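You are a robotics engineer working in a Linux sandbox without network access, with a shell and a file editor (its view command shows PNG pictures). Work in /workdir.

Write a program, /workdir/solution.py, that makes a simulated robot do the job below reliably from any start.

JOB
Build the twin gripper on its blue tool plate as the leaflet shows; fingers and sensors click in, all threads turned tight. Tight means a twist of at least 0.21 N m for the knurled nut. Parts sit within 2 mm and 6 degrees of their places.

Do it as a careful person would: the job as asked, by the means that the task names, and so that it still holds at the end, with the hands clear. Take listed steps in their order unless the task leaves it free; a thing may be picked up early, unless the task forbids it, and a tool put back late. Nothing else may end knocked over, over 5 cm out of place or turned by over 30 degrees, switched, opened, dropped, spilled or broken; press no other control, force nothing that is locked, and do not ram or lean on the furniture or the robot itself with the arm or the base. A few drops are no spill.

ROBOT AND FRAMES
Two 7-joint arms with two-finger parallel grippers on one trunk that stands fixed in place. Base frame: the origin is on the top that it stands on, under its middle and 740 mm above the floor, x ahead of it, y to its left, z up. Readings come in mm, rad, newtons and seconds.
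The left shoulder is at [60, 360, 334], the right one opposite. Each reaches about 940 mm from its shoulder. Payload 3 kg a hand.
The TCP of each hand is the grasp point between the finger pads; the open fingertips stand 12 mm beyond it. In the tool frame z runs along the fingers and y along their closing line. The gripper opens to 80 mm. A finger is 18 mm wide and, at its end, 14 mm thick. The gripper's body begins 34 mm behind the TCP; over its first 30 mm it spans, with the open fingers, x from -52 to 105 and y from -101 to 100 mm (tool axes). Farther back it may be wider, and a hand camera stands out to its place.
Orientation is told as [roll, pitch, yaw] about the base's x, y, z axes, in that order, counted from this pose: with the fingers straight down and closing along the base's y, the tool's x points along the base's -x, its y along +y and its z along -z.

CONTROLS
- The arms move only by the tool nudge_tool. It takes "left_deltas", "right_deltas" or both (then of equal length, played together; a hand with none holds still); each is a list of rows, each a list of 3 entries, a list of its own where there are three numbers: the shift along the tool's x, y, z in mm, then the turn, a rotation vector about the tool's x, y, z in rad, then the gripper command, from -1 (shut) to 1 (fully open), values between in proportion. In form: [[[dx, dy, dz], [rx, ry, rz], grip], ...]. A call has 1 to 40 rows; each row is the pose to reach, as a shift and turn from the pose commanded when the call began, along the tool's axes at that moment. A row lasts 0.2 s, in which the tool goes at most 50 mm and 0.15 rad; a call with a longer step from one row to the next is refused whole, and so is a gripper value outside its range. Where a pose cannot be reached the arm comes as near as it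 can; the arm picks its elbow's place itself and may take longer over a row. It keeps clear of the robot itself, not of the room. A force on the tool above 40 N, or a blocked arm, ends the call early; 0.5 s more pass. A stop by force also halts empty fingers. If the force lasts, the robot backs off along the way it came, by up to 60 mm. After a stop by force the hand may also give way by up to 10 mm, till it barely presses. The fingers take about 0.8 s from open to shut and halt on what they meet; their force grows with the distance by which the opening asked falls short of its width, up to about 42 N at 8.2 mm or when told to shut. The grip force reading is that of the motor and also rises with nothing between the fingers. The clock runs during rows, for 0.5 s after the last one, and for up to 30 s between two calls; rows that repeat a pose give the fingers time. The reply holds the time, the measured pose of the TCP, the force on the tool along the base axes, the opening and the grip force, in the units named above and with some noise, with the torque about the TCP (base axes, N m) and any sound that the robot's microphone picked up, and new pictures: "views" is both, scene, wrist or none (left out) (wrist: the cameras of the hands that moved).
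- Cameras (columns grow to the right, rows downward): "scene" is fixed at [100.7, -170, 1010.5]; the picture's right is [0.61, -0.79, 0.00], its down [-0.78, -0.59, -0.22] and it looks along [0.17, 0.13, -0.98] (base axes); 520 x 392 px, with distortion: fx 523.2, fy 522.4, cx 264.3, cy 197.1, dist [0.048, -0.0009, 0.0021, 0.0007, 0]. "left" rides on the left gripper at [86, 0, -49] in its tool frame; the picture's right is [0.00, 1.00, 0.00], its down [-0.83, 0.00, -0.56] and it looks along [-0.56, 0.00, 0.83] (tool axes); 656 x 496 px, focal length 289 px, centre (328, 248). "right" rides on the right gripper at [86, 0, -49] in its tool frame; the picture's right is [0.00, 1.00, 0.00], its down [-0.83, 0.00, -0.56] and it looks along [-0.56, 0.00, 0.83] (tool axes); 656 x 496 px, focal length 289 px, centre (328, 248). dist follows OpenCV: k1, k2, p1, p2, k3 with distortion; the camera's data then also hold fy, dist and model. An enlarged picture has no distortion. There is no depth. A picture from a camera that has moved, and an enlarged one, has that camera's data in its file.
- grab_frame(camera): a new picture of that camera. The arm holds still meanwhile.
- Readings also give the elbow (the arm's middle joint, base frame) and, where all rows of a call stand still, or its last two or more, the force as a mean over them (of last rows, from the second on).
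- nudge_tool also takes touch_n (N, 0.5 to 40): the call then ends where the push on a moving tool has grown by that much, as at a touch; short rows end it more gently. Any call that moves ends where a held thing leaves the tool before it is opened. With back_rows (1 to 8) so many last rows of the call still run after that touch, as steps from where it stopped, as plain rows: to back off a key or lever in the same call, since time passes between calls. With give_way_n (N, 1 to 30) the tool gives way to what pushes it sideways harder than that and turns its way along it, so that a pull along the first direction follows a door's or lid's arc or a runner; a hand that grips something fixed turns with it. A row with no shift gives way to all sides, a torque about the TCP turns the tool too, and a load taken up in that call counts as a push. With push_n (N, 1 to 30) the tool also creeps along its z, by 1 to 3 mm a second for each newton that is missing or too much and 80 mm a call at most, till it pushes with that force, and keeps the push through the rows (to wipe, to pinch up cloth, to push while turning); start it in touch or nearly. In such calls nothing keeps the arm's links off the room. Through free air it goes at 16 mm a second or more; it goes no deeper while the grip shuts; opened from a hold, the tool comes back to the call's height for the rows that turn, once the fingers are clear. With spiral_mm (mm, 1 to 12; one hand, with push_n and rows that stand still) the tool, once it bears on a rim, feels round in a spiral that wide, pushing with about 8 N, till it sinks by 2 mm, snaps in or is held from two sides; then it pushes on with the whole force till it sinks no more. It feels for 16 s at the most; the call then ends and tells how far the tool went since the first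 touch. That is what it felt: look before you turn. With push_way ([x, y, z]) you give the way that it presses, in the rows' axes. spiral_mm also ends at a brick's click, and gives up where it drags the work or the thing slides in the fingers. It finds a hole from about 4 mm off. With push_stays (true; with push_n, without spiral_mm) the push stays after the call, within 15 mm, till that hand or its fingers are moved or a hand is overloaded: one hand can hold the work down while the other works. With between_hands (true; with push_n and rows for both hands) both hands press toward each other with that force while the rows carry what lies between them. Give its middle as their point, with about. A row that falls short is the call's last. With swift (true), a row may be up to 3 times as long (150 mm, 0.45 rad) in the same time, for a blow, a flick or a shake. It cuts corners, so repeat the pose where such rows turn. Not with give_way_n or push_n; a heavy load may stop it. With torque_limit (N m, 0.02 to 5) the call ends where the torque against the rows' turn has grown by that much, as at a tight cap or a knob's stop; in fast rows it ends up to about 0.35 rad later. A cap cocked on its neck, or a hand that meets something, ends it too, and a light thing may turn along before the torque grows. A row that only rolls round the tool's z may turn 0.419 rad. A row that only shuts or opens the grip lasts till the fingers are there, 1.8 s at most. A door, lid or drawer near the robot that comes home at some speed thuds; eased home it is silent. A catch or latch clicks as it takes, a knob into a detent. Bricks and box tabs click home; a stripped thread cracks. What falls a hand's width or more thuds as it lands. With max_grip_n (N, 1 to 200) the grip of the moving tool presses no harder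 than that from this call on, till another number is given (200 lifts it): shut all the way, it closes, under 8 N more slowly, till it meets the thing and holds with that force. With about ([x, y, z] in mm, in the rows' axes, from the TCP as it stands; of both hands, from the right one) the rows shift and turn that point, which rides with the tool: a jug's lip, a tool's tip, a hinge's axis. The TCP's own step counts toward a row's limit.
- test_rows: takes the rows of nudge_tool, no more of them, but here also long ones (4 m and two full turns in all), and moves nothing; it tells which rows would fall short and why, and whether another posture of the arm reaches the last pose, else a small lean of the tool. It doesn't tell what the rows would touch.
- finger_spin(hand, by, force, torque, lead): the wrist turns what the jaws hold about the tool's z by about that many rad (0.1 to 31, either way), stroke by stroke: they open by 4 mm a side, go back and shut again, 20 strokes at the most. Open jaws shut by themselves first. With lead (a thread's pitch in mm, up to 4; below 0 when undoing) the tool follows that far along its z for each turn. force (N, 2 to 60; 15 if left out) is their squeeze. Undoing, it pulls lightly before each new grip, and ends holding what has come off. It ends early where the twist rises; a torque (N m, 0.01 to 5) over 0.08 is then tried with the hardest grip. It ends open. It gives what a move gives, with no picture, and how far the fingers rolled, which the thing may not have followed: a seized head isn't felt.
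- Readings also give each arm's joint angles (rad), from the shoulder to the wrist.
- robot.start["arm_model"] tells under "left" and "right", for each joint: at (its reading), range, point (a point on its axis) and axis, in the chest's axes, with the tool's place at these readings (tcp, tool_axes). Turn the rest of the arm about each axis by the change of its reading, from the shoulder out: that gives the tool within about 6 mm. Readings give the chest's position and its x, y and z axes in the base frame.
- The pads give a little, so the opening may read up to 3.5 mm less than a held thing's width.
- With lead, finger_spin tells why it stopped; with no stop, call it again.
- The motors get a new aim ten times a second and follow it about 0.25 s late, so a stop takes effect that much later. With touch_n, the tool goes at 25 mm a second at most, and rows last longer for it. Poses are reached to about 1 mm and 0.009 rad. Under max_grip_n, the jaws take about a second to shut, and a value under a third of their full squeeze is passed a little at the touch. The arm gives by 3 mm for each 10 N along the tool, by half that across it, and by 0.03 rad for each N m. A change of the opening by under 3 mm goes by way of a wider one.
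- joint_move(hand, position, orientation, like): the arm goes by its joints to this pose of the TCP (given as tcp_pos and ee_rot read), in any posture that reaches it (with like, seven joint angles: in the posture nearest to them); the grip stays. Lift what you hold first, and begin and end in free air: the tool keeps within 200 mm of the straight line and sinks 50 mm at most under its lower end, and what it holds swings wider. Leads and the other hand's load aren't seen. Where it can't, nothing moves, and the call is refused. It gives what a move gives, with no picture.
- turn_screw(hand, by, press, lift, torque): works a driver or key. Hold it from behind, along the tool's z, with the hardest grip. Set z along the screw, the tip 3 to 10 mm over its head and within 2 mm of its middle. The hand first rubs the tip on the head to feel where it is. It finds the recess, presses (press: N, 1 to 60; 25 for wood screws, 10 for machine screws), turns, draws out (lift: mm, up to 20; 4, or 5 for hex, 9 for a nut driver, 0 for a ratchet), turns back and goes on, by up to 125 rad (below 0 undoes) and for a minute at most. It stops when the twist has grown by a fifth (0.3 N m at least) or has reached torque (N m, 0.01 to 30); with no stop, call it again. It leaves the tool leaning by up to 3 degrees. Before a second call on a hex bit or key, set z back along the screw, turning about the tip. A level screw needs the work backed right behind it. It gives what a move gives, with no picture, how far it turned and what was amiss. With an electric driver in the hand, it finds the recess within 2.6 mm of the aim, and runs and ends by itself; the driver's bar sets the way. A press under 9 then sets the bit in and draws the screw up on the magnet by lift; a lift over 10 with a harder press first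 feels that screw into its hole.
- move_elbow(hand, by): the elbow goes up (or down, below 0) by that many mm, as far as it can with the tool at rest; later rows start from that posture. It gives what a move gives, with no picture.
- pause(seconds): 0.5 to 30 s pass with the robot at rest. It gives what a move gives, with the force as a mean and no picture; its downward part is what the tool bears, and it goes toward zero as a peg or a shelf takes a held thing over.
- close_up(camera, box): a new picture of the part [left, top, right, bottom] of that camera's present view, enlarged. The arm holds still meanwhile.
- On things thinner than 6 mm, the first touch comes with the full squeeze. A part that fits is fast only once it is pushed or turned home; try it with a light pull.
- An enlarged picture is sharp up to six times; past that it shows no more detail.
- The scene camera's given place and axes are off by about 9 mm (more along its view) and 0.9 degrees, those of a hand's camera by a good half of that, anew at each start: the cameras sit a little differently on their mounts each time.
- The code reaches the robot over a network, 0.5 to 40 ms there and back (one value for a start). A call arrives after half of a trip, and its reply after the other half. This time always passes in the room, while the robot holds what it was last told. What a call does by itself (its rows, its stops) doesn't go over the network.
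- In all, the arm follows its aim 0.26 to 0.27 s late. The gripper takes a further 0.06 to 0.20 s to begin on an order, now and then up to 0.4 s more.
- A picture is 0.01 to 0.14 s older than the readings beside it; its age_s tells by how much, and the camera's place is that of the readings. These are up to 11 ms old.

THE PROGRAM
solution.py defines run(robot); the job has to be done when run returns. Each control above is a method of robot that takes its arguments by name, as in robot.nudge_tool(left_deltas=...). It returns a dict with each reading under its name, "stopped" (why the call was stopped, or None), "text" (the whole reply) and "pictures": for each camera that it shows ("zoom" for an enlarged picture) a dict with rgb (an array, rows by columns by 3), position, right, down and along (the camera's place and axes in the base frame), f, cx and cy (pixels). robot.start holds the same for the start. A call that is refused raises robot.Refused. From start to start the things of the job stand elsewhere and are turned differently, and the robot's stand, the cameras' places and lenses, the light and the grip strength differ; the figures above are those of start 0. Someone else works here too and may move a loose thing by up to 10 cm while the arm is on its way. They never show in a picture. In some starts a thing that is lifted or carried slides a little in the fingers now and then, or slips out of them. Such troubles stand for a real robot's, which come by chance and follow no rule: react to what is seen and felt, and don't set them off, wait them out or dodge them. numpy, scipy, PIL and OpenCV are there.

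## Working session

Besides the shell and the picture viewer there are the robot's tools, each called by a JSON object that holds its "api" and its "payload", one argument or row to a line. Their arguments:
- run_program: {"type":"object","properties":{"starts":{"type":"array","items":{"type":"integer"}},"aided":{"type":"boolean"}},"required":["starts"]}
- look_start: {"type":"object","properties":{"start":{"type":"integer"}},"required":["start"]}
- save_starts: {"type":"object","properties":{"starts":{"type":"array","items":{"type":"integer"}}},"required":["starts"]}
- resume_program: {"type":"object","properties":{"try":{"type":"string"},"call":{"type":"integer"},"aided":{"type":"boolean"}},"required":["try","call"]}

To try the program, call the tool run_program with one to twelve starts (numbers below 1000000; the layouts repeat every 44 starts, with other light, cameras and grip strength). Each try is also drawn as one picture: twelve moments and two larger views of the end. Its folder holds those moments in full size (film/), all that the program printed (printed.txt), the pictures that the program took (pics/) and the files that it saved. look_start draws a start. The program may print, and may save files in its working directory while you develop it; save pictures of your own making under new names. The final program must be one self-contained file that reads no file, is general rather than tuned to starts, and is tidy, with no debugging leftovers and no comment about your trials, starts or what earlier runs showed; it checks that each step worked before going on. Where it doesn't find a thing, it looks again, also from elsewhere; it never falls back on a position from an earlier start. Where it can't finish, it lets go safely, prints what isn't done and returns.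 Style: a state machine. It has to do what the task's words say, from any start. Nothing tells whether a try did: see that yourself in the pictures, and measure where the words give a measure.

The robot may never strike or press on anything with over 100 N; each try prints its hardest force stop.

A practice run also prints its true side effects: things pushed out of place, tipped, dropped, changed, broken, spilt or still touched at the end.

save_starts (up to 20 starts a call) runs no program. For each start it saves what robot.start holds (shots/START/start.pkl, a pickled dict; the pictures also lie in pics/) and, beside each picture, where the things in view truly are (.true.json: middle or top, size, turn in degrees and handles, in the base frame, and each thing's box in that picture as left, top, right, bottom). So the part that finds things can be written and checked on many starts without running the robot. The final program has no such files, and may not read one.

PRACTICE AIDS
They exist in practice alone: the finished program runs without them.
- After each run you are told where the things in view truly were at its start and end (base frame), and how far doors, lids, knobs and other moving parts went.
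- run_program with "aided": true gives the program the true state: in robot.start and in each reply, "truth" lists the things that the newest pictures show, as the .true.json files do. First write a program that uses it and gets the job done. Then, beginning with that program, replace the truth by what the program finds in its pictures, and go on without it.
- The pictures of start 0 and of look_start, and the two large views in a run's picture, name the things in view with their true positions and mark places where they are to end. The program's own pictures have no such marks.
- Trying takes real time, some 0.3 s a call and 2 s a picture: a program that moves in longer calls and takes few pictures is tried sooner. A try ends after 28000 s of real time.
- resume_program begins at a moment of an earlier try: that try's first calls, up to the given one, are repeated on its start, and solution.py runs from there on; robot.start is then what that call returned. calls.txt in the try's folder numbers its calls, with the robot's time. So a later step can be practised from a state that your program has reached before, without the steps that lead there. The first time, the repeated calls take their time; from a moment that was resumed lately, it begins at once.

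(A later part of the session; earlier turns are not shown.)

```bash
cd /workdir && cat src/e_arm.py src/b_shapes.py
```

```text
# ---------------------------------------------------------------- one arm

class Arm:
    """Moves one arm and keeps its readings."""
    APART = 12.0  # what the robot keeps between its own links
    STYLES = [(0, 0, 1.0)] + [(sign * swivel, sign * flip, share) for sign in SIDES  # third joint, fifth joint, merit
                              for swivel, flip, share in ((0.7, 0, 0.9), (0, 1.2, 0.6), (0, 2.3, 0.5))]

    def __init__(self, robot, side):
        self.robot, self.side = robot, side
        self.kinematics = Kinematics(robot.start, side)
        self.other = None
        self.dice = np.random.default_rng(0)
        self.mount = np.eye(4)      # the hand camera's true pose in its reported one
        self.mat_colour = MAT_COLOUR
        self.load = NO_POINTS  # points of what the fingers hold, in the tool frame
        self.bias = np.eye(4)       # the tool's pose as the camera's place gives it, against the readings
        self.shunned = []           # postures that led to trouble
        self.snaps = 0              # how many clicks the microphone has heard
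        self.read(robot.start)
        self.aim = self.pose
        self.opening = self.width

    def read(self, reply):
        self.pose = (self.bias @ shift(*reply[f'{self.side}_tcp_pos'])
                     @ turn(Rotation.from_euler('xyz', reply[f'{self.side}_ee_rot']).as_rotvec()) @ DOWN)
        self.joints = np.array(reply[f'{self.side}_joint angles'])
        self.force = np.array(reply[f'{self.side}_force'])
        self.moment = np.array(reply[f'{self.side}_moment'])
        self.width = reply[f'{self.side}_grip_width']
        self.squeeze = reply[f'{self.side}_grasp_force']
        self.stopped = reply['stopped']
        self.text = reply['text']
        self.snaps += any(line.startswith('heard') and 'snap' in line for line in self.text.splitlines())

    # -- planning

    def other_balls(self, joints):
        """Balls that cover the other arm and its hand in a posture, and their radii."""
        other = self.other.kinematics
        hand = carry(other.forward(joints[None])[0][0], [(30, y, -60) for y in (-60, 0, 60)])
        return np.vstack([other.balls(joints[None])[0], hand]), np.r_[Kinematics.RADII, 85, 85, 85]

    def hand_room(self, poses, relief, opening, others):
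        """The hand's clearance from the table, the things on it and the other arm."""
        hand = carry(poses, hand_points(opening))
        return np.min([relief.clearance(hand), 10 * (hand[..., 2].min(1) - 1), hand[:, -len(HAND_POINTS):, 2].min(1) - 2,
                       gap_to_balls(hand[:, ::3], 0, *others) - self.APART], axis=0)

    def arm_room(self, joints, relief, others):
        """The clearance of the arm's links, and that of the hand from the arm's own foot."""
        balls, radii = self.kinematics.balls(joints), Kinematics.RADII
        trunk, wrist, links = Kinematics.TRUNK, Kinematics.WRIST, slice(Kinematics.TRUNK.stop, None)
        skin = (balls[:, links, None] + radii[links, None, None] * BALL).reshape(len(joints), -1, 3)
        hand = carry(self.kinematics.forward(joints)[0], HAND_POINTS[::3])
        return np.min([relief.clearance(skin),
                       gap_to_balls(balls[:, links], radii[links], *others) - self.APART,
                       gap_to_balls(balls[:, wrist], radii[wrist], balls[:, trunk], radii[trunk]) - self.APART,
                       gap_to_balls(hand, 0, balls[:, trunk], radii[trunk]) - self.APART], axis=0)

    def postures(self, poses, relief, opening, rise=0.0):
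        """For each pose its best posture, that posture after a rise, and their merit (zero: none)."""
        poses, kinematics = np.reshape(poses, (-1, 4, 4)), self.kinematics
        raised, others = shift(z=rise) @ poses, self.other_balls(Kinematics.PARKED)
        best, merit, hand_room = np.zeros((2, len(poses), 7)), np.zeros(len(poses)), np.zeros(len(poses))
        reach = np.linalg.norm((carry(poses, [-210 * Z])[:, 0] - kinematics.shoulder)[:, :2], axis=1)
        for todo in np.array_split(np.flatnonzero(reach < 790), len(poses) // 400 + 1):
            hand_room[todo] = self.hand_room(poses[todo], relief, opening, others)
        for swivel, flip, share in self.STYLES:
            todo = np.flatnonzero((hand_room >= 2) & (merit < 0.9 * share * np.sqrt(ramp(hand_room, 0, 20)))
                                  & (reach < (350 if flip else 790)))
            if len(todo):
                low, reached = kinematics.solve(poses[todo], kinematics.seeds(poses[todo], swivel, flip))
                todo, low = todo[reached], low[reached]
            if len(todo):
                high, reached = kinematics.solve(raised[todo], low)
                slack = np.minimum(kinematics.slack(low), kinematics.slack(high))
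                room = np.min([hand_room[todo], self.arm_room(low, relief, others), self.arm_room(high, relief, others)], 0)
                value = share * np.sqrt(ramp(room, 0, 20) * ramp(slack, 0, Kinematics.SLACK))
                value *= 0.3 ** sum(abs(high - posture).max(1) < 0.25 for posture in self.shunned)
                better = reached & (slack > 0.1) & (room >= 2) & (value > merit[todo])
                merit[todo[better]] = value[better]
                best[:, todo[better]] = low[better], high[better]
        return best[0], best[1], merit

    def path_room(self, postures, relief):
        """The clearance at each step of a way through the postures."""
        steps = np.vstack([a + (b - a) * spread(0, 1, 0.04 / max(abs(b - a).max(), 0.04))[:, None]
                           for a, b in zip(postures, postures[1:])])
        poses, others = self.kinematics.forward(steps)[0], self.other_balls(self.other.joints)
        rooms = [self.hand_room(poses, relief, round(self.width), others), self.arm_room(steps, relief, others)]
        if len(self.load):
            rooms.append(relief.clearance(carry(poses, self.load)))
        return np.min(rooms, axis=0)

    def routes(self, goal):
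        """Ways to a posture, as lists of postures: straight on, ever higher, then by detours."""
        ends = np.array([self.joints, goal])
        poses = self.kinematics.forward(ends)[0]
        yield [goal]
        raised = [[], []]
        for height in (140, 190, 250, 330):
            poses[:, 2, 3] = np.maximum(poses[:, 2, 3], height)
            tops, reached = self.kinematics.solve(poses, ends)
            for i in np.flatnonzero(reached & (abs(tops - ends).max(1) > 0.03)):
                raised[i] = [tops[i]]
                yield raised[0] + raised[1] + [goal]
        shares = self.dice.uniform(0.25, 0.75, (90, 1))
        vias = ends[0] + shares * (ends[1] - ends[0])
        vias[:, :4] += self.dice.normal(0, (0.2, 0.25, 0.4, 0.25), (90, 4))
        vias[:, 5] = np.pi - vias[:, 1] - vias[:, 3]
        heights = self.kinematics.forward(vias)[0][:, 2, 3]
        vias = vias[(self.kinematics.slack(vias) > 0.15) & (heights > 170) & (heights < 480)]
        for via in sorted(vias, key=lambda via: np.linalg.norm(via - ends, axis=1).sum())[:24]:
            yield [via, goal]
            if raised[0] or raised[1]:
                yield raised[0] + [via] + raised[1] + [goal]

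    # -- moving

    def best_route(self, goal, relief, skip):
        """The first route that leaves enough room, else the roomiest; so many are passed over."""
        best, best_share = None, 0.0
        for route in itertools.islice(self.routes(goal), skip, None):
            room = self.path_room([self.joints] + route, relief)
            steps = np.arange(len(room))
            wanted = np.minimum(np.minimum(room[0] + 2 * steps, room[-1] + 2 * steps[::-1]), 14)
            share = np.min(np.where(room >= wanted - 0.5, 1, room / np.maximum(wanted, 1)))
            if share > best_share:
                best, best_share = route, share
            if best_share >= 1:
                break
        return best

    def travel(self, goal, relief):
        """Goes to a posture; where the robot refuses one route, by another."""
        for skip in (0, 3, 9):
            route = self.best_route(goal, relief, skip)
            if route and all(self.jump(joints) for joints in route):
                return
            if not route and not self.rise_above(200):
                break
        self.shunned.append(goal)
        raise NoWay(f'no free way for the {self.side} arm')

    def jump(self, joints, splits=3):
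        """Goes straight by the joints, in parts if the robot would not follow that way; tells whether it arrived."""
        poses = self.kinematics.forward(np.linspace(self.joints, joints, 13))[0]
        path = poses[:, :3, 3]
        chord = np.linspace(path[0], path[-1], len(path))
        if np.linalg.norm(path - chord, axis=1).max() < 175 and path[:, 2].min() > chord[:, 2].min() - 40:
            angles = Rotation.from_matrix((poses[-1] @ DOWN)[:3, :3]).as_euler('xyz')
            with contextlib.suppress(self.robot.Refused):
                self.read(self.robot.joint_move(hand=self.side, position=path[-1].tolist(),
                                                orientation=angles.tolist(), like=joints.tolist()))
                self.aim = self.pose
                if self.stopped:
                    raise Trouble(self.stopped)
                return True
        return splits > 0 and self.jump((self.joints + joints) / 2, splits - 1) and self.jump(joints, splits - 1)

    def park(self, relief):
        off = abs(self.joints - Kinematics.PARKED)
        if off[[1, 3, 5]].max() > 0.1 or off[[0, 2]].sum() > 0.5:
            self.travel(Kinematics.PARKED, relief)

    def play(self, rows, **options):
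        """Runs rows of a pose, as six numbers from the present aim, and an opening; tells whether all ran."""
        deltas = [[way[:3].tolist(), way[3:].tolist(), opening / 40 - 1] for way, opening in rows]
        try:
            self.read(self.robot.nudge_tool(**{f'{self.side}_deltas': deltas}, **options))
        except self.robot.Refused as refusal:
            raise NoWay(f'the {self.side} arm refused to move: {refusal}') from refusal
        way, self.opening = rows[-1]
        done = not self.stopped and 'out of reach' not in self.text
        if self.stopped and "row's line" in self.stopped and np.linalg.norm(way[:3]) > 0.1:
            gone = untwist(inverse(self.aim) @ self.pose)[:3]
            self.aim = self.aim @ twist(way * (gone @ way[:3]) / (way[:3] @ way[:3]))
        else:
            self.aim = self.aim @ twist(way) if done and 'push_n' not in options else self.pose
        return done

    def move(self, goal=None, opening=None, step=40.0, roll=0.14, rest=0, **options):
        """Moves the tool in a straight line, by rows of at most the given step and roll, and then rests."""
        way = np.zeros(6) if goal is None else untwist(inverse(self.aim) @ goal)
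        opening = self.opening if opening is None else float(np.clip(opening, 0, 80))
        count = int(np.clip(np.ceil(max(np.linalg.norm(way[:3]) / step, np.linalg.norm(way[3:]) / roll)), 1, 40 - rest))
        return self.play([(way * min(1.0, (i + 1) / count), opening) for i in range(count + rest)], **options)

    def wind(self, stroke, shut, wide, **options):
        """Turns what is between the fingers clockwise by as many strokes as one call holds; ends open."""
        rolls = [angle * np.r_[0, 0, 0, Z] for angle in spread(0, stroke, 0.4)]
        rows = [(way, shut) for way in rolls + rolls[-1:]] + [(way, wide) for way in rolls[::-1] + rolls[:1]]
        return self.play(rows * (40 // len(rows)), **options)

    def rise(self, height, **options):
        return self.move(shift(z=height) @ self.aim, **options)

    def rise_above(self, level):
        """Rises till no point of the hand or its load is under the level; tells whether it had to."""
        lack = level - carry(self.pose, np.vstack([hand_points(round(self.width)), self.load]))[:, 2].min()
        if lack > 5:
            self.rise(lack, step=20)
        return lack > 5

    def ease(self):
        """Gives way until the hand barely presses on anything."""
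        for _ in range(3):
            if np.linalg.norm(self.force) > 3.5:
                self.move(shift(*self.force * (0.12, 0.12, 0.25)) @ self.aim, rest=1)

    def pause(self):
        self.read(self.robot.pause(seconds=0.5))

    # -- looking

    def camera(self, tool):
        return tool @ CAMERA @ self.mount

    def look(self, at=None, zoom=1.0, past_load=False):
        """A picture from the hand's camera, enlarged round a point if one is given."""
        if at is None:
            reply = self.robot.grab_frame(camera=self.side)
        else:
            seen = carry(inverse(self.camera(self.pose)), [at])[0]
            half = PICTURE / 2 / zoom
            middle = np.clip(PICTURE / 2 + FOCAL * seen[:2] / seen[2], half, PICTURE - half)
            box = np.r_[middle - half, middle + half].round().astype(int).tolist()
            reply = self.robot.close_up(camera=self.side, box=box)
        view = View(reply['pictures'][self.side if at is None else 'zoom'], self, past_load)
        self.bias = shift(*(view.tool - self.pose)[:3, 3]) @ self.bias
        self.aim = self.pose = view.tool
        return view


# ---------------------------------------------------------------- shapes

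def line(a, b, step):
    """Samples of a straight edge: rows of a point and the edge's direction there."""
    a, b = np.asarray(a, float), np.asarray(b, float)
    count = max(1, round(np.linalg.norm(b - a) / step))
    points = a + (b - a) * ((np.arange(count) + 0.5) / count)[:, None]
    return np.hstack([points, np.tile(unit(b - a), (count, 1))])


def ring(x, y, z, radius, step):
    angle = circle(max(10, round(2 * np.pi * radius / step)))
    cos, sin, flat = np.cos(angle), np.sin(angle), np.zeros_like(angle)
    return np.c_[x + radius * cos, y + radius * sin, z + flat, -sin, cos, flat]


def across_slab(start, way, low, high):
    """Between which shares of its way a ray is within the bounds."""
    way = np.where(abs(way) < 1e-9, 1e-9, way)
    a, b = (low - start) / way, (high - start) / way
    return np.minimum(a, b), np.maximum(a, b)


class Box:
    """A block; one without thickness is a mark on a face."""

    def __init__(self, a, b, paint=None):
        self.low, self.high = np.minimum(a, b).astype(float), np.maximum(a, b).astype(float)
        self.paint = paint
        self.flat = (self.high - self.low).min() == 0
        self.corners = np.array(list(itertools.product(*zip(self.low, self.high))))

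    def moved(self, offset):
        return Box(self.low + offset, self.high + offset, self.paint)

    def holds(self, points, margin=0.0):
        return ((points >= self.low - margin) & (points <= self.high + margin)).all(-1)

    def blocks(self, points, eye):
        enter, leave = across_slab(points, eye - points, self.low + 0.2, self.high - 0.2)
        return np.maximum(enter.max(-1), 0) < np.minimum(leave.min(-1), 1)

    def skin(self, step):
        """Points on the faces, with their normals."""
        faces = []
        for axis, (level, sign) in itertools.product(range(3), ((self.low, -1), (self.high, 1))):
            lines = [spread(low, high, step) for low, high in zip(self.low, self.high)]
            lines[axis] = level[axis:axis + 1]
            face = np.stack(np.meshgrid(*lines), -1).reshape(-1, 3)
            faces.append(np.hstack([face, np.tile(sign * np.eye(3)[axis], (len(face), 1))]))
        return np.vstack(faces)

    def inner(self, depth):
        """The same shape with its faces' borders left out by so much."""
        depth = np.minimum(depth, (self.high - self.low) / 2)
        return Box(self.low + depth, self.high - depth), depth

    def edges(self, step):
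        corners = np.unique(self.corners, axis=0)
        return np.vstack([line(a, b, step) for a, b in itertools.combinations(corners, 2)
                          if np.count_nonzero(a - b) == 1])

    def outline(self, eye, step):
        return np.zeros((0, 6))


class Rod:
    """An upright cylinder with chamfered ends; one without height is a round mark."""

    def __init__(self, radius, bottom, top, paint=None, at=(0, 0), chamfer=0.0):
        self.radius, self.bottom, self.top, self.chamfer = radius, bottom, top, chamfer
        self.at, self.paint, self.flat = np.array(at, float), paint, bottom == top

    def moved(self, offset):
        return Rod(self.radius, self.bottom + offset[2], self.top + offset[2], self.paint,
                   self.at + offset[:2], self.chamfer)

    def holds(self, points, margin=0.0):
        return ((np.linalg.norm(points[..., :2] - self.at, axis=-1) <= self.radius + margin)
                & (points[..., 2] >= self.bottom - margin) & (points[..., 2] <= self.top + margin))

    def blocks(self, points, eye):
        way = eye - points
        enter, leave = across_slab(points[:, 2], way[:, 2], self.bottom + 0.2, self.top - 0.2)
        enter, leave = np.maximum(enter, 0), np.minimum(leave, 1)
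        offset, way = points[:, :2] - self.at, way[:, :2]
        nearest = np.clip(-(offset * way).sum(1) / ((way ** 2).sum(1) + 1e-9), enter, leave)
        return (enter < leave) & (np.linalg.norm(offset + nearest[:, None] * way, axis=1) < self.radius - 0.2)

    def skin(self, step):
        faces = []
        for z in spread(self.bottom, self.top, step):
            rim = ring(*self.at, z, self.radius, step)
            faces.append(np.hstack([rim[:, :3], np.cross(rim[:, 3:], Z)]))
        for (z, sign), radius in itertools.product(((self.bottom, -1), (self.top, 1)),
                                                   spread(0, self.radius, step)[1:]):
            rim = ring(*self.at, z, radius, step)
            faces.append(np.hstack([rim[:, :3], np.tile(sign * Z, (len(rim), 1))]))
        return np.vstack(faces)

    def inner(self, depth):
        depth = np.array([depth, depth, min(depth, (self.top - self.bottom) / 2)])
        return Rod(self.radius - depth[0], self.bottom + depth[2], self.top - depth[2], at=self.at), depth

    def edges(self, step):
        return np.vstack([ring(*self.at, z, self.radius, step)
                          for z in {self.bottom + self.chamfer, self.top - self.chamfer}])

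    def outline(self, eye, step):
        """The two lines along which the side turns away from the eye."""
        offset = eye[:2] - self.at
        if self.flat or np.linalg.norm(offset) < 3 * self.radius:
            return np.zeros((0, 6))
        angles = np.arctan2(offset[1], offset[0]) + np.arccos(self.radius / np.linalg.norm(offset)) * np.r_[-1, 1]
        feet = self.at + self.radius * np.c_[np.cos(angles), np.sin(angles)]
        return np.vstack([line((*foot, self.bottom + 1), (*foot, self.top - 1), step) for foot in feet])


PAINTS = ('mat', 'grey', 'dark', 'blue', 'green', 'orange', 'yellow', 'brass')


class Kind:
    """The shape of one sort of thing, with the samples by which pictures are matched to it."""

    def __init__(self, name, shapes, rests=(np.eye(4),), step=2.0, rounded=False):
        self.name, self.shapes, self.step, self.rounded = name, shapes, step, rounded
        self.solids = [shape for shape in shapes if not shape.flat]
        self.points = np.vstack([solid.skin(1.9)[:, :3] for solid in self.solids])
        self.coarse = np.vstack([solid.skin(9)[:, :3] for solid in self.solids])
        self.middle = (self.points.min(0) + self.points.max(0)) / 2
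        self.radius = np.linalg.norm(self.points - self.middle, axis=1).max()
        self.rests = [self.on_table(rest) for rest in rests]
        self.edges = np.vstack([self.creases(shape) for shape in shapes])
        self.patches = np.vstack([self.painted(shape) for shape in shapes if shape.paint])

    def on_table(self, pose):
        """The pose with the thing's middle over the origin and its lowest point at zero."""
        x, y, _ = carry(pose, [self.middle])[0]
        return shift(-x, -y, -carry(pose, self.points)[:, 2].min()) @ pose

    def holds(self, points, margin=0.0):
        return np.any([solid.holds(points, margin) for solid in self.solids], axis=0)

    def blocks(self, points, eye):
        return np.any([solid.blocks(points, eye) for solid in self.solids], axis=0)

    def creases(self, shape):
        """A shape's edges, less those where it runs flush into another one."""
        edges = shape.edges(self.step)
        if shape.flat or isinstance(shape, Rod):
            return edges
        first = np.roll(edges[:, 3:], 1, axis=1)
        second = np.roll(first, 1, axis=1)
        filled = sum(self.holds(edges[:, :3] + 0.2 * (a * first + b * second)).astype(int)
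                     for a, b in itertools.product((-1, 1), repeat=2))
        return edges[filled % 2 == 1]

    def painted(self, shape):
        """Rows of a point on the open surface, its normal and the number of its paint."""
        inner, depth = shape.inner(1.3)
        skin = inner.skin(1.5 * self.step)
        skin[:, :3] += skin[:, 3:] * depth
        keep = ~self.holds(skin[:, :3] + 0.5 * skin[:, 3:])
        if shape.flat:
            keep &= self.holds(skin[:, :3] - 0.5 * skin[:, 3:]) & (abs(skin[:, 3:]) @ depth == 0)
        else:
            for mark in self.shapes:
                keep &= ~(mark.flat & mark.holds(skin[:, :3], 1.0))
        return np.c_[skin[keep], np.full(keep.sum(), PAINTS.index(shape.paint))]

    def visible_edges(self, eye):
        edges = np.vstack([self.edges] + [solid.outline(eye, self.step) for solid in self.solids])
        rays = unit(eye - edges[:, :3])
        return edges[~self.blocks(edges[:, :3] + 1.2 * rays, eye) & (abs((rays * edges[:, 3:]).sum(1)) < 0.95)]

    def visible_patches(self, eye):
        patches = self.patches[(unit(eye - self.patches[:, :3]) * self.patches[:, 3:6]).sum(1) > 0.35]
        return patches[~self.blocks(patches[:, :3], eye)]


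def finger(name, paint, side):
    """A finger whose blade stands on the given side (in x) of its base."""
    shapes = [Box((-4.5, -4.5, 0), (4.5, 4.5, 9), 'grey'), Box((-8, -8, 9), (8, 8, 21), paint),
              Box((0, -8, 21), (8 * side, 8, 53), paint)]
    rests = [np.eye(4), turn(np.pi / 2 * X), turn(-np.pi / 2 * X), turn(side * np.pi / 2 * Y),
             turn(-side * (np.pi / 2 + 0.245) * Y), turn(np.pi * X)]
    return Kind(name, shapes, rests)


SIDES = (-1, 1)
PLATE = Kind('tool plate', [
    Box((-90, -60, 0), (90, 60, 12), 'blue'), Box((-25, -53, 12), (25, -39, 12), 'grey'),
    *[Rod(4, 12, 27, at=(52 * side, -42), chamfer=1.0) for side in SIDES],
    *[Rod(radius, 12, 12, at=(52 * side, y)) for side in SIDES for radius, y in ((7, 12), (5, 47))]], step=4.0)
BUSH = Kind('centring bush', [
    Rod(6, 0, 19, 'brass', chamfer=1.0), Rod(3, 19, 19, 'dark'), Rod(3, 0, 0, 'dark')],
    [np.eye(4), turn(np.pi / 2 * X)], step=1.5, rounded=True)
BODY = Kind('gripper body', [
    Box((-23, -14, 0), (23, 14, 46), 'grey'), Box((-14, -68, 0), (14, -14, 8), 'grey'),
    *[Box((2.5 * side, -11, 46), (22.5 * side, 11, 58), 'grey') for side in SIDES],
    *[Box((7.2 * side, -5.3, 58), (17.8 * side, 5.3, 58), 'dark') for side in SIDES],
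    Box((-23, -14, 18), (23, -14, 28), 'dark'), Rod(4.6, 8, 8, at=(0, -54))],
    [np.eye(4), turn(np.pi / 2 * Y), turn(-np.pi / 2 * Y), turn(-np.pi / 2 * X), turn(np.pi * X),
     turn(0.72 * X)], step=3.0)
NUT = Kind('knurled nut', [
    Rod(14, 5.7, 16, 'grey', chamfer=0.6), Rod(9, 0, 5.7, 'grey'), Rod(4.3, 16, 16), Rod(4.3, 0, 0)],
    [np.eye(4), turn(np.pi * X), turn(np.pi / 2 * X)], rounded=True)
SENSOR = Kind('sleeve sensor', [
    Rod(4, 0, 8.2, 'grey', chamfer=0.6), Rod(8.4, 8.2, 12.4, 'grey'), Rod(6, 12.4, 32.3, 'grey'),
    Rod(7, 32.3, 58, 'yellow', chamfer=0.4)],
    [np.eye(4), turn(1.6 * X), turn(np.pi * X)], rounded=True)
VEE = finger('vee finger', 'green', 1)
FLAT = finger('flat finger', 'orange', -1)
HOLES = [(x, y) for x in (-22, 22) for y in (-22, 22)]  # of the finger stand
FINGER_STAND = Kind('finger stand', [
    Box((-40, -40, 0), (40, 40, 13), 'grey'), Box((-60, -12, 0), (60, 12, 4), 'grey'),
    *[Rod(4.5, 4, 7, at=(50 * side, 0)) for side in SIDES],
    *[Box((x - 4.7, y - 4.7, 13), (x + 4.7, y + 4.7, 13)) for x, y in HOLES]], step=4.0)
SENSOR_STAND = Kind('sensor stand', [
    Box((-40, -15, 0), (40, 15, 15), 'grey'), Box((-60, -12, 0), (60, 12, 4), 'grey'),
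    *[Rod(4.5, 4, 7, at=(50 * side, 0)) for side in SIDES],
    *[Rod(4.3, 15, 15, at=(22 * side, 0)) for side in SIDES]], step=4.0)
PARTS = (BUSH, BODY, NUT, SENSOR, VEE, FLAT)
FINGERS = (VEE, FLAT)
CLICKING = (SENSOR, VEE, FLAT)
```

```bash
cd /workdir && cat src/h_plan.py
```

```text
# ---------------------------------------------------------------- planning

@dataclass(eq=False)
class Grasp:
    pose: np.ndarray  # of the tool, in the part's frame
    width: float
    merit: float

    @property
    def lean(self):
        """The angle between the fingers and the part's axis."""
        return np.arccos(np.clip(-self.pose[2, 2], -1, 1))


def finger_grips(side):
    return [((4 * side, 0, 31), Y, 16, 1.0), ((4 * side, 0, 44), Y, 16, 0.8), ((4 * side, 0, 42), X, 8, 0.6),
            ((2 * side, 0, 26.5), Z, 53, 0.5)]


GRIPS = {  # a point between the pads, their closing line, the part's width there and a merit
    BUSH: [((0, 0, 15.5), X, 12, 1.0), ((0, 0, 9.5), Z, 19, 0.5)],
    BODY: [((0, 0, 34), Y, 28, 1.0), ((0, 0, 34), X, 46, 0.9), ((0, 0, 29), Z, 58, 0.5)],
    NUT: [((0, 0, 13), X, 28, 1.0), ((0, 0, 8), Z, 16, 0.5)],
    SENSOR: [((0, 0, 42), X, 14, 1.0), ((0, 0, 50), X, 14, 0.8), ((0, 0, 29), Z, 58, 0.5)],
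    VEE: finger_grips(1), FLAT: finger_grips(-1)}


@functools.cache
def grasps(kind):
    """The ways to hold a part, from all round each closing line and more or less deep in the fingers."""
    found = []
    for point, axis, width, merit in GRIPS[kind]:
        approach, count = (X, 1 if kind.rounded else 12) if axis is Z else (-Z, 48)
        for sign, angle, (back, share) in itertools.product(
                (1,) if kind.rounded and axis is X else SIDES, circle(count), ((7, 1.0), (9.5, 0.7), (12, 0.4), (14.3, 0.2))):
            frame = np.eye(4)
            frame[:3, :3] = np.c_[np.cross(sign * axis, approach), sign * axis, approach]
            pose = shift(*point) @ frame @ turn(angle * Y) @ shift(z=-back)
            points = carry(inverse(pose), kind.points)
            on_pads = points[(abs(points[:, 0]) < 8) & (abs(points[:, 2] - 2.5) < 8), 1]
            if (min((side * on_pads > width / 2 - 1).sum() for side in SIDES) > 3
                    and not any(box.holds(points, 3).any() for box in HAND)
                    and not any(box.holds(points).any() for box in finger_boxes(width + 0.5))):
                found.append(Grasp(pose, width, merit * share))
    return found


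def upright_grasps(kind):
    return [grasp for grasp in grasps(kind) if grasp.lean < 0.01]


def spins(kind, pose):
    """The poses that are the same as the given one for a part of this kind."""
    return [pose @ turn(angle * Z) for angle in circle(24 if kind.rounded else 1)]


@dataclass(eq=False)
class Pick:
    thing: Thing
    arm: Arm
    grasp: Grasp
    pose: np.ndarray   # the thing's, as the grasp sees it
    opening: float
    hover: np.ndarray  # the arm's posture above it
    merit: float


@dataclass(eq=False)
class Place:
    pose: np.ndarray      # where the part is to be
    hover: np.ndarray
    merit: float
    holder: Thing = None  # the plate or a stand; none for a place on the mat
    slot: Slot = None     # on the plate
    stroke: float = 0.0   # how far a nut can be turned there in one go

    @property
    def depth(self):
        return self.slot.depth if self.slot else 9.0


NO_MOVE = 0.0, None, None  # a move is a merit, a pick and a place


class Planner:
    """Decides which part to take next, with which arm and grasp, and where to put it."""
    HOVER = 75.0   # how far above its work an arm begins
    RELEASE = 7.0  # how far the fingers open to let go
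    GOOD = 0.05    # a merit with which no better way is sought
    CRAMPED = 0.12  # the merit of a slot under which the plate had better be moved

    def __init__(self, scene, arms):
        self.scene, self.arms = scene, arms

    def picks(self, thing, relief, choice, styles=((13, 0, 1.0), (8, 0, 0.7))):
        """The best way to take a thing for each arm and grasp, the best first.

        A style tells how much wider the fingers open, how far the thing turns as they shut, and a merit.
        """
        found = {}
        alone = Relief().add(thing.points)
        for width, (gap, skew, share) in itertools.product({grip[2] for grip in GRIPS[thing.kind]}, styles):
            ways = [(grasp, turned((pose @ grasp.pose)[:3, 3], skew) @ pose) for grasp in choice if grasp.width == width
                    for pose in spins(thing.kind, thing.pose)[::1 if grasp.lean < 0.01 else 2]
                    if width + gap <= 80 and self.workable(pose @ grasp.pose, width + gap)]
            tools = np.array([pose @ grasp.pose for grasp, pose in ways]).reshape(-1, 4, 4)
            clear = np.flatnonzero(alone.clearance(carry(tools, hand_points(width + max(gap, 13))), (2,)) > 1)
            for arm in self.arms:
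                _, hovers, merits = arm.postures(tools[clear], relief, width + gap, self.HOVER)
                for i, hover, merit in zip(clear, hovers, merits):
                    grasp, pose = ways[i]
                    merit *= share * grasp.merit * tools[i, 2, 2] ** 2 * (1 - 0.02 * abs(hover[6] + 0.8))
                    if merit > (found[arm, grasp].merit if (arm, grasp) in found else 0):
                        found[arm, grasp] = Pick(thing, arm, grasp, pose, width + gap, hover, merit)
        return sorted(found.values(), key=lambda pick: -pick.merit)

    @staticmethod
    def workable(tool, opening):
        """Whether the fingers close on the level and the hand stays off the table."""
        if abs(tool[2, 1]) > 0.12 or tool[2, 2] > -0.25:
            return False
        fingers, hand = (min((box.corners @ tool[2, :3]).min() for box in boxes) + tool[2, 3]
                         for boxes in (finger_boxes(opening), HAND))
        return fingers > 1.2 and hand > 4

    def fitting(self, arm, grasp, slot, relief):
        """The best way to put a held part into its slot, or None."""
        plate, poses = self.scene.plate, np.array(spins(slot.kind, self.scene.seat(slot)))
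        low, hovers, merits = arm.postures(poses @ grasp.pose, relief, grasp.width + self.RELEASE, self.HOVER)
        strokes = np.zeros(len(poses))
        if slot.kind is NUT:
            merits, strokes = self.strokes(low, merits)
        rim = np.add([slot.place], (0, 0, slot.depth + 2))
        eyes = carry(inverse(plate.pose), (poses @ grasp.pose @ CAMERA)[:, :3, 3])
        merits = merits * [0.4 if plate.kind.blocks(rim, eye)[0] else 1.0 for eye in eyes]
        best = merits.argmax()
        return Place(poses[best], hovers[best], merits[best], plate, slot, strokes[best]) if merits[best] > 0 else None

    def lies_on(self, thing, slot):
        """Whether a loose thing is where a slot's part has to go."""
        points = carry(inverse(self.scene.seat(slot)), thing.points)
        return any(slot.kind.holds(points - height * Z, 2.0).any() for height in (0, 15, 30))

    @staticmethod
    def strokes(postures, merits):
        """For each of a ring of postures the merit and the angle of a clockwise stroke from there."""
        pitch = 2 * np.pi / len(merits)
        joined = abs(postures - np.roll(postures, 1, axis=0)).max(1) < 1.5 * pitch
        least, best, angles = merits, np.zeros(len(merits)), np.zeros(len(merits))
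        for steps in range(1, 7):
            least = np.where(np.roll(joined, steps - 1), np.minimum(least, np.roll(merits, steps)), 0)
            value = least * (steps / 6) ** 0.8
            better = (value > best) & (steps > 1)
            best[better], angles[better] = value[better], steps * pitch
        return best, angles

    @staticmethod
    def viewpoints(arm, target, relief, tilts, ranges):
        """Postures from which a hand's camera looks at a point: each with its merit, its yaw and its range."""
        ways = list(itertools.product(circle(12), tilts, ranges))
        cameras = [shift(*target) @ turn(yaw * Z) @ DOWN @ turn(-tilt * Y) @ turn(np.pi / 2 * Z) @ shift(z=-length)
                   for yaw, tilt, length in ways]
        joints, _, merits = arm.postures(np.array(cameras) @ inverse(CAMERA), relief, round(arm.width))
        return [(merit, posture, yaw, length) for merit, posture, (yaw, _, length) in zip(merits, joints, ways) if merit > 0]

    def spots(self, relief):
        """Free places on the mat, well apart, the roomiest first."""
        x, y = Relief.places()
        free = self.scene.open_mat & (relief.widen(4) < 0)
        room = Relief.CELL * ndimage.distance_transform_edt(free)
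        room[(x < 150) | (x > 480) | (np.hypot(x - FOOT[0], abs(y) - FOOT[1]) < 200)] = 0
        spots = []
        while len(spots) < 12 and room.max() > 28:
            best = np.unravel_index(room.argmax(), room.shape)
            spots.append((x[best], y[best], room[best]))
            room[np.hypot(x - x[best], y - y[best]) < 80] = 0
        return spots

    def set_downs(self, arm, grasp, kind, rest, relief, spots):
        """The best ways to set a held part down, resting as given: one for each spot, and in the finger stand."""
        rests = [pose for pose in spins(kind, rest) if self.workable(pose @ grasp.pose, grasp.width + 13)][:1]
        extent = np.linalg.norm(carry(rest, kind.points)[:, :2], axis=1).max()
        wobbly = kind in FINGERS and rest is kind.rests[0]
        choices = [([shift(x, y) @ turn(yaw * Z) @ pose for yaw in circle(12)], None,
                    min(1.0, 0.6 + room / 150) * (0.1 if wobbly else 1.0))
                   for pose, (x, y, room) in itertools.product(rests, spots) if room > extent + 12]
        for stand in self.scene.stands:
            if wobbly and stand.kind is FINGER_STAND:
                holes = [stand.pose @ shift(x, y, 4) for x, y in HOLES]
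                holes = [hole for hole in holes if relief.widen(14)[Relief.cells(hole[:3, 3])] < 15]
                choices += [([hole @ turn(yaw * Z) for hole in holes], stand, 1.0) for yaw in circle(4) if holes]
        places = []
        for poses, holder, share in choices:
            _, hovers, merits = arm.postures(np.array(poses) @ grasp.pose, relief, grasp.width + 13, self.HOVER)
            best = merits.argmax()
            places.append(Place(poses[best], hovers[best], share * merits[best], holder))
        return [place for place in places if place.merit > 0]

    def direct(self, thing, slots, relief):
        """The best way to take a part straight to one of the slots: its merit, a pick and a place."""
        best, slots = NO_MOVE, [slot for slot in slots if slot.kind is thing.kind]
        for lean, share in ((0.01, 1.0), (0.8, 0.4))[:1 if thing.kind is NUT else 2]:
            choice = [grasp for grasp in grasps(thing.kind) if grasp.lean <= lean and round(grasp.lean / 0.131) % 2 == 0]
            for pick, slot in itertools.product(self.picks(thing, relief, choice), slots):
                if share * pick.merit > best[0]:
                    place = self.fitting(pick.arm, pick.grasp, slot, relief)
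                    if place and share * pick.merit * place.merit > best[0]:
                        best = share * pick.merit * place.merit, pick, place
            if best[0] > 2 * self.GOOD:
                break
        return best

    def transfers(self, thing, relief, rests, keep_free=NO_POINTS):
        """Ways to take a thing and set it down elsewhere, the best first."""
        taken = self.scene.relief().add(keep_free)
        spots = self.spots(taken)
        for rest in rests:
            options = []
            choice = [grasp for grasp in grasps(thing.kind) if any(
                self.workable(pose @ grasp.pose, grasp.width + 13) for pose in spins(thing.kind, rest)[::6])]
            picks = self.picks(thing, relief, choice)
            if not picks and abs(thing.pose[2, 2]) < 0.7:
                picks = self.picks(thing, relief, choice, [(24, skew, 0.3) for skew in (-0.45, -0.25, 0.25, 0.45)])
            for arm in self.arms:
                useful = [pick for pick in picks if pick.arm is arm]
                options += [(pick.merit * place.merit, pick, place) for pick in useful[:3]
                            for place in self.set_downs(arm, pick.grasp, thing.kind, rest, relief, spots)]
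            best = {}
            for option in sorted(options, key=lambda option: -option[0]):
                pose = option[2].pose
                best.setdefault(tuple(pose[:2, 0].round() if option[2].holder else pose[:2, 3] // 80), option)
            yield from list(best.values())[:8]

    def indirect(self, thing, slots, relief, stops):
        """The first move of a way to a slot with so many set-downs."""
        if stops == 0:
            return self.direct(thing, slots, relief)
        best = NO_MOVE
        rests = thing.kind.rests[:1] if stops == 1 else thing.kind.rests
        for merit, pick, place in itertools.islice(self.transfers(thing, relief, rests), 10):
            if merit > best[0]:
                merit *= min(1.0, 2 * self.indirect(Thing(thing.kind, place.pose), slots, relief, stops - 1)[0])
                best = max(best, (merit, pick, place), key=lambda option: option[0])
            if best[0] > 4 * self.GOOD:
                break
        return best

    def place_for(self, arm, pick, slot, held):
        """A new place for a part that is already in the fingers: the slot if that works, else one to set it down."""
        kind, relief = pick.thing.kind, self.scene.relief()
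        grasp = Grasp(inverse(held), pick.grasp.width, 1.0)
        options = [self.fitting(arm, grasp, slot, relief)] if slot else []
        for rest in kind.rests:
            if not any(options):
                options = self.set_downs(arm, grasp, kind, rest, relief, self.spots(relief))
        return max(filter(None, options), key=lambda option: option.merit, default=None)

    def reach_in(self, slot, relief):
        """The best way to get upright fingers round a part in its slot."""
        best = NO_MOVE
        for arm, grasp in itertools.product(self.arms, upright_grasps(slot.kind)):
            place = self.fitting(arm, grasp, slot, relief) if grasp.merit > best[0] else None
            if place and grasp.merit * place.merit > best[0]:
                best = grasp.merit * place.merit, Pick(Thing(slot.kind, place.pose), arm, grasp, place.pose,
                                                       grasp.width + self.RELEASE, place.hover, place.merit), place
        return best

    def access(self, slot):
        """How well a hand gets at a slot once the parts before it are fitted, loose things aside."""
        scene = self.scene
        relief = scene.relief(slot, *scene.loose)
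        for earlier in scene.slots[:scene.slots.index(slot)]:
            relief.add(carry(scene.seat(earlier), earlier.kind.points))
        return self.reach_in(slot, relief)[0]

    def plate_goals(self):
        """Poses close by to which the plate can slide, each with its track and the loose things on that."""
        scene, plate = self.scene, self.scene.plate
        fixed = scene.relief(plate, *scene.loose)
        offsets = [(0, 0)] + [(length * np.cos(angle), length * np.sin(angle)) for length in (22, 40) for angle in circle(12)]
        for yaw, offset in itertools.product((0, -0.35, 0.35), offsets):
            way = untwist(inverse(scene.dragged) @ shift(*offset) @ turn(yaw * Z))
            track = np.vstack([carry(plate.pose @ twist(share * way), PLATE.points[::3]) for share in (0.3, 0.65, 1)])
            if fixed.clearance(track, (4,)) > 0 and scene.open_mat[Relief.cells(track)].all():
                swept = Relief().add(track)
                yield plate.pose @ twist(way), track, [thing for thing in scene.loose if swept.clearance(thing.points, (6,)) < 0]

    def drag(self, handles, goal):
        """The best way to slide the plate to a pose by one of the parts on it."""
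        best = NO_MOVE
        with self.scene.plate_at(goal):
            relief = self.scene.relief()
            for slot, pick in handles:
                seat = self.scene.seat(slot)
                _, (hover,), (merit,) = pick.arm.postures(seat @ pick.grasp.pose, relief, pick.opening, self.HOVER)
                if abs(hover - pick.hover).max() < 0.8 and pick.merit * merit > best[0]:
                    best = pick.merit * merit, pick, Place(seat, hover, merit, self.scene.plate, slot)
        return best

    def shift_plate(self, due):
        """If some slots are cramped and it is time to see to them: a move toward a better place for the plate."""
        scene, best = self.scene, NO_MOVE
        access = {slot: self.access(slot) for slot in scene.slots if not slot.filled}
        if min(access.values()) > self.CRAMPED or any(access[slot] > self.CRAMPED for slot in due if slot.kind not in CLICKING):
            return best

        def ease(slot, merit):  # a nut can only be turned from straight above
            return np.clip(merit / (2 * self.CRAMPED), 0.003 if slot.kind is NUT else 0.1, 1)

        handles = [(slot, pick) for slot in scene.slots if slot.filled and slot.kind is BODY
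                   for pick in self.picks(Thing(BODY, scene.seat(slot)), scene.relief(), upright_grasps(BODY))]
        to_beat = 2.5 * np.prod([ease(*item) for item in access.items()])
        for goal, track, in_way in self.plate_goals() if handles else ():
            value = 0.3 ** len(in_way)
            with scene.plate_at(goal):
                for slot in sorted(access, key=access.get):
                    value *= ease(slot, self.access(slot)) if value > to_beat else 0
            move = self.drag(handles, goal) if value > to_beat else NO_MOVE
            if move[1] and in_way:
                move = self.move_aside(in_way[0], track)
            if move[1]:
                best, to_beat = move, 1.15 * value
        return best

    def move_aside(self, thing, keep_free, depth=2):
        """The best way to set a thing down elsewhere, or else a move that makes way for that."""
        scene = self.scene
        for move in self.transfers(thing, scene.relief(thing), thing.kind.rests, keep_free):
            return move
        for move in self.transfers(thing, scene.relief(*scene.loose), thing.kind.rests, keep_free) if depth else ():
            return self.make_way(move, depth - 1)
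        return NO_MOVE

    def make_way(self, move, depth=2):
        """A move that takes one of the loose things out of the way of the given move."""
        _, pick, place = move
        poses = np.array([pick.pose, place.pose])
        needed = np.vstack([*carry(poses @ pick.grasp.pose, hand_points(pick.opening)), carry(place.pose, pick.thing.kind.points)])
        for thing in self.scene.loose:
            if thing is not pick.thing and Relief().add(thing.points).clearance(needed) < 4:
                move = self.move_aside(thing, needed[needed[:, 2] < 70], depth)
                if move[1]:
                    return move
        return NO_MOVE

    def fetch(self, things, slots, without=()):
        """The best first move of one of the things toward one of the slots, with some others taken as gone."""
        best = NO_MOVE
        for stops, share in enumerate((1.0, 0.4, 0.2)):
            for thing in things:
                others = [other for other in self.scene.loose if other is not thing and other not in without]
                free = [slot for slot in slots if slot.kind is thing.kind
                        and not any(self.lies_on(other, slot) for other in others)]
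                if free:
                    merit, pick, place = self.indirect(thing, free, self.scene.relief(thing, *without), stops)
                    best = max(best, (share * merit, pick, place), key=lambda option: option[0])
            if best[0] > share * self.GOOD:
                break
        return best

    def moves(self, slots):
        """Moves that bring the job on, in the order in which they are wanted."""
        scene, started = self.scene, [slot for slot in slots if slot.started]
        yield self.shift_plate(started or slots)
        for slot in started:
            yield self.reach_in(slot, scene.relief(slot))
        slots = [slot for slot in slots if not slot.started]
        yield self.fetch(scene.loose, slots)
        for move in itertools.chain((self.reach_in(slot, scene.relief(slot, *scene.loose)) for slot in started),
                                    (self.fetch([thing], slots, scene.loose) for thing in scene.loose)):
            yield self.make_way(move) if move[1] else NO_MOVE

    def next_move(self, slots):
        """A pick and a place; both None if there is no way."""
        return next((move for move in self.moves(slots) if move[1]), NO_MOVE)[1:]
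```

```bash
cd /workdir && sed -n 1,270p src/i_build.py
```

```text
# ---------------------------------------------------------------- the job

class Builder:
    """The state machine: each state is a method that returns the next state."""
    LOOKOUTS = {'left': ((450, 20), (450, 230), (250, 330), (220, 160), (170, 20)),
                'right': ((220, -170), (450, -190), (450, -400), (270, -360), (430, -620), (220, -640))}
    CLICK = 26.0               # N, the push that takes a sensor or a finger home
    TIGHT = (0.3, 0.26, 0.23)  # N m, the twists to try for a nut
    SEATED = 1.5               # how far above its seat a part may seem to be
    SEEN = 0.5                 # the rating from which a part counts as being in its slot
    MOST_TROUBLES, MOST_MOVES, MOST_SEARCHES = 40, 70, 5

    def __init__(self, robot):
        left, right = self.arms = Arm(robot, 'left'), Arm(robot, 'right')
        left.other, right.other = right, left
        self.scene = Scene()
        self.planner = Planner(self.scene, [])
        self.arm = right
        self.views = []
        self.pick = self.place = None
        self.held = self.gripped = None  # the held part's pose in the tool frame, now and when it was taken
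        self.troubles = self.moves = self.searches = self.inspections = self.tries = self.stops = 0

    def run(self):
        state = self.begin
        while state:
            state = self.step(state)

    def step(self, state):
        try:
            return state()
        except Trouble as trouble:
            self.troubles += 1
            print(f'{state.__name__}: {trouble}')
            return self.recover if self.troubles < self.MOST_TROUBLES else self.give_up

    # -- helpers

    def use(self, arm, relief):
        """Makes room for an arm by parking the other one."""
        arm.other.park(relief)
        self.arm = arm

    def visit(self, arm, options, relief):
        """Goes to the first of some viewpoints that has a free way; returns that one or None."""
        for option in options[:4]:
            with contextlib.suppress(NoWay):
                arm.travel(option[1], relief)
                return option
        return None

    def overview(self, arms):
        """Pictures of the whole mat from above."""
        views, relief = [], self.scene.cover(125)
        offset = 45 * np.array([np.cos(2.4 * self.searches), np.sin(2.4 * self.searches)]) * (self.searches > 0)
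        for arm in arms:
            self.use(arm, relief)
            for lookout in self.LOOKOUTS[arm.side]:
                if lookout[1] < -450:  # only if the mat goes on that far
                    if Volume(views, np.subtract(lookout, 50), np.add(lookout, 50)).paint('mat', 0).mean() < 0.15:
                        continue
                options = self.planner.viewpoints(arm, (*(lookout + offset), 0), relief, (0,), (360,))
                options.sort(key=lambda option: 0.12 * abs(option[1] - arm.joints).max() - option[0])
                if self.visit(arm, options, relief):
                    views.append(arm.look(past_load=True))
        return views

    def look_round(self, arm, target, ranges, span):
        """Pictures of a place from sides that differ as much as the arm allows; each takes in the given span."""
        relief = self.scene.cover(125)
        self.use(arm, relief)
        options = self.planner.viewpoints(arm, target, relief, (0.25, 0.55, 0.85), ranges)
        views, yaws = [], []

        def appeal(option):
            merit, joints, yaw, length = option
            novelty = min([abs(np.sin((yaw - old) / 2)) for old in yaws], default=1.0)
            return min(merit, 0.8) * (novelty + 0.1) * ranges[0] / length - 0.02 * abs(joints - arm.joints).max()

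        for _ in range(3):
            options.sort(key=appeal, reverse=True)
            option = self.visit(arm, options, relief)
            options = [other for other in (options if option else options[4:]) if other is not option]
            if option:
                yaws.append(option[2])
                views.append(arm.look(target, max(1.0, option[3] * PICTURE[1] / FOCAL / span), past_load=True))
        return views

    def nearest_arm(self, point):
        """The arm that is to look at a point: the busy one, unless it is free and much farther off."""
        return min(self.planner.arms if self.held is None else [self.arm], key=lambda arm: (
            np.linalg.norm((arm.kinematics.shoulder - point)[:2]) - 250 * (arm is self.arm)))

    @property
    def kind(self):
        return self.pick.thing.kind

    def holding(self):
        return self.held is not None and self.arm.width > 0.5 * self.pick.grasp.width and self.arm.squeeze > 10

    def check_hold(self):
        if not self.holding():
            raise Trouble(f'the {self.kind.name} is not in the fingers')

    def close_on_part(self):
        """Goes down to the chosen part and shuts the fingers on it."""
        arm, pick = self.arm, self.pick
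        goal = pick.pose @ pick.grasp.pose
        arrived = arm.move(shift(z=50) @ goal, step=20) and arm.move(goal, step=4, touch_n=6)
        if arrived:
            arm.move(opening=0, max_grip_n=200)
        if not arrived or not -4 < arm.width - pick.grasp.width < 2:
            arm.shunned.append(pick.hover)
            self.scene.lose(pick.thing)
            raise Trouble(f'the fingers did not {"get" if arrived else "reach"} the {self.kind.name}')

    def let_go(self, gap=Planner.RELEASE):
        self.arm.ease()
        self.arm.move(opening=self.pick.grasp.width + gap, rest=1)
        self.held, self.arm.load = None, NO_POINTS

    def height(self):
        """How far the held part is above its seat."""
        return (self.arm.pose @ self.held - self.place.pose)[2, 3]

    def sight_hold(self, view):
        """Finds how the part sits in the fingers: as it was gripped, unless it has plainly slid."""
        kind = self.kind
        plumb = turn(np.arctan2(-view.tool[2, 0], -view.tool[2, 2]) * Y)

        def attempt(slid, tipped, spreads):
            def held(numbers):
                return plumb @ twist(numbers + (0, 0, slid, 0, tipped, 0)) @ inverse(plumb) @ self.gripped

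            numbers = fit(kind, [view], lambda numbers, _: view.tool @ held(numbers), spreads, (2.5, 1.5, 1, 0.7))
            support = view.edge_support(kind, view.tool @ held(numbers), ())
            return support.sum() / (len(support) + 1), abs(numbers[0]), held(numbers)

        support, aside, self.held = attempt(0, 0, (1.0, 0.4, 0.05, 0.004, 0.01, 0.004))
        ways = itertools.product((1.5, 4, 7, 10, 13) + (-1.5, -4) * (self.tries > 0),
                                 (0,) if kind.rounded and self.pick.grasp.lean < 0.01 else (-0.08, 0, 0.08))
        best = max((attempt(*way, (0.4, 0.4, 2.5, 0.004, 0.03, 0.004)) for way in ways), key=lambda result: result[0])
        if best[0] > support + (0.05 if aside < 1.3 else -0.03):
            support, _, self.held = best
        self.arm.load = carry(self.held, kind.coarse)
        return support

    def follow_holder(self, view, part):
        """Finds the plate or the stand anew, and with it the place of the part."""
        holder, before = self.place.holder, self.place.holder.pose
        self.scene.track([view], holder, [part])
        if self.scene.plate.rating == 0:
            raise Trouble('the plate is not where it was')
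        seat, self.place.pose = self.place.pose, holder.pose @ inverse(before) @ self.place.pose
        if np.linalg.norm(untwist(inverse(seat) @ self.place.pose) / (12, 12, 12, 1, 1, 0.1)) > 1:
            raise Trouble(f'the {holder.kind.name} has moved')

    def sight(self):
        """Looks at the held part and at its place; returns the tool's pose that puts the one into the other."""
        self.check_hold()
        view = self.arm.look()
        self.sight_hold(view)
        self.follow_holder(view, Thing(self.kind, self.arm.pose @ self.held))
        return self.place.pose @ inverse(self.held)

    def sight_seated(self):
        """How far the part stands above its seat, seen from here or else from higher up; None if it is not there."""
        for rise in (0, 35):
            if rise:
                self.arm.rise(rise, step=15)
            view = self.arm.look()
            self.follow_holder(view, Thing(self.kind, self.place.pose))
            seen = self.scene.in_hole(self.kind, self.place.pose, self.place.depth, [view])
            if seen.rating > self.SEEN:
                return seen.pose[2, 3] - self.place.pose[2, 3]
        self.scene.doubt = self.place.pose[:3, 3]
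        if self.place.slot:
            self.place.slot.started = False
        return None

    def give_back(self, height):
        """Counts the part as loose again, standing so high above its place."""
        self.scene.loose.append(Thing(self.kind, shift(z=height) @ self.place.pose))
        if self.place.slot:
            self.place.slot.started = False

    # -- finding the things

    def begin(self):
        for arm in self.arms:
            arm.move(shift(430, np.clip(arm.pose[1, 3], -620, 620), max(arm.pose[2, 3], 340)) @ DOWN, opening=0)
        return self.survey

    def survey(self):
        self.views = self.overview(self.arms)
        return self.calibrate

    def calibrate(self):
        """Finds the plate, and by it how each hand's camera sits."""
        rough = self.scene.rough_plate(self.views)
        for arm in self.arms[::-1] * 2:
            if rough is not None and arm not in self.planner.arms:
                views = self.look_round(arm, carry(rough, [12 * Z])[0], (290, 380, 480), 270)
                if len(views) > 1 and self.scene.calibrate(arm, views + [v for v in self.views if v.arm is arm], rough):
                    self.planner.arms.append(arm)
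        if not self.planner.arms:
            self.searches += 1
            return self.survey if self.searches < self.MOST_SEARCHES else self.finish
        return self.take_stock

    def take_stock(self):
        volume = Volume([view for view in self.views if view.arm in self.planner.arms], *Scene.AREA)
        self.scene.find_stands(volume)
        self.scene.search(volume)
        self.scene.map_fixtures(volume)
        self.views, self.searches = [], 0
        return self.choose

    def find(self):
        """Looks for what is missing: first round the place in doubt, then all over the mat."""
        scene, place = self.scene, self.scene.doubt
        self.searches = 0 if place is not None else self.searches + 1
        if self.searches > self.MOST_SEARCHES:
            return self.give_up
        self.arm.rise_above(135)
        if place is not None:
            views = self.look_round(self.nearest_arm(place), place * (1, 1, 0), (300, 400), 700)
            volume = Volume(views, place[:2] - 240, place[:2] + 240)
        else:
            views = self.overview(self.planner.arms if self.held is None else [self.arm])
            volume = Volume(views, *Scene.AREA)
        scene.track(views)
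        if scene.plate.rating == 0:
            scene.find_plate(volume)
        if self.held is None and scene.plate.rating > 0:
            scene.search(volume)
        scene.doubt = None
        return self.choose

    # -- moving a part

    def choose(self):
        """Decides on the next move, once all that it needs is known."""
        scene, due = self.scene, self.scene.due()
        wanted = () if self.held is not None else PARTS if self.searches < 2 else [slot.kind for slot in due]
        if (scene.plate.rating == 0 or any(scene.missing(kind) > 0 for kind in wanted)
                or (scene.doubt is not None and self.held is None)):
            return self.find
        self.tries = 0
        if self.held is not None:
            self.place = self.planner.place_for(self.arm, self.pick, self.place.slot, self.held)
            return self.deliver if self.place else self.give_up
        if not due:
            return self.inspect
        self.moves += 1
        self.pick, self.place = self.planner.next_move(due)
        if not self.pick or self.moves > self.MOST_MOVES:
            return self.finish
        return self.approach

    def approach(self):
        """Goes above the part and looks at it from there."""
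        pick, relief = self.pick, self.scene.cover()
        arm, thing = pick.arm, pick.thing
        self.use(arm, relief)
        arm.move(opening=pick.opening)
        arm.travel(pick.hover, relief)
        arm.snaps = self.stops = 0
```

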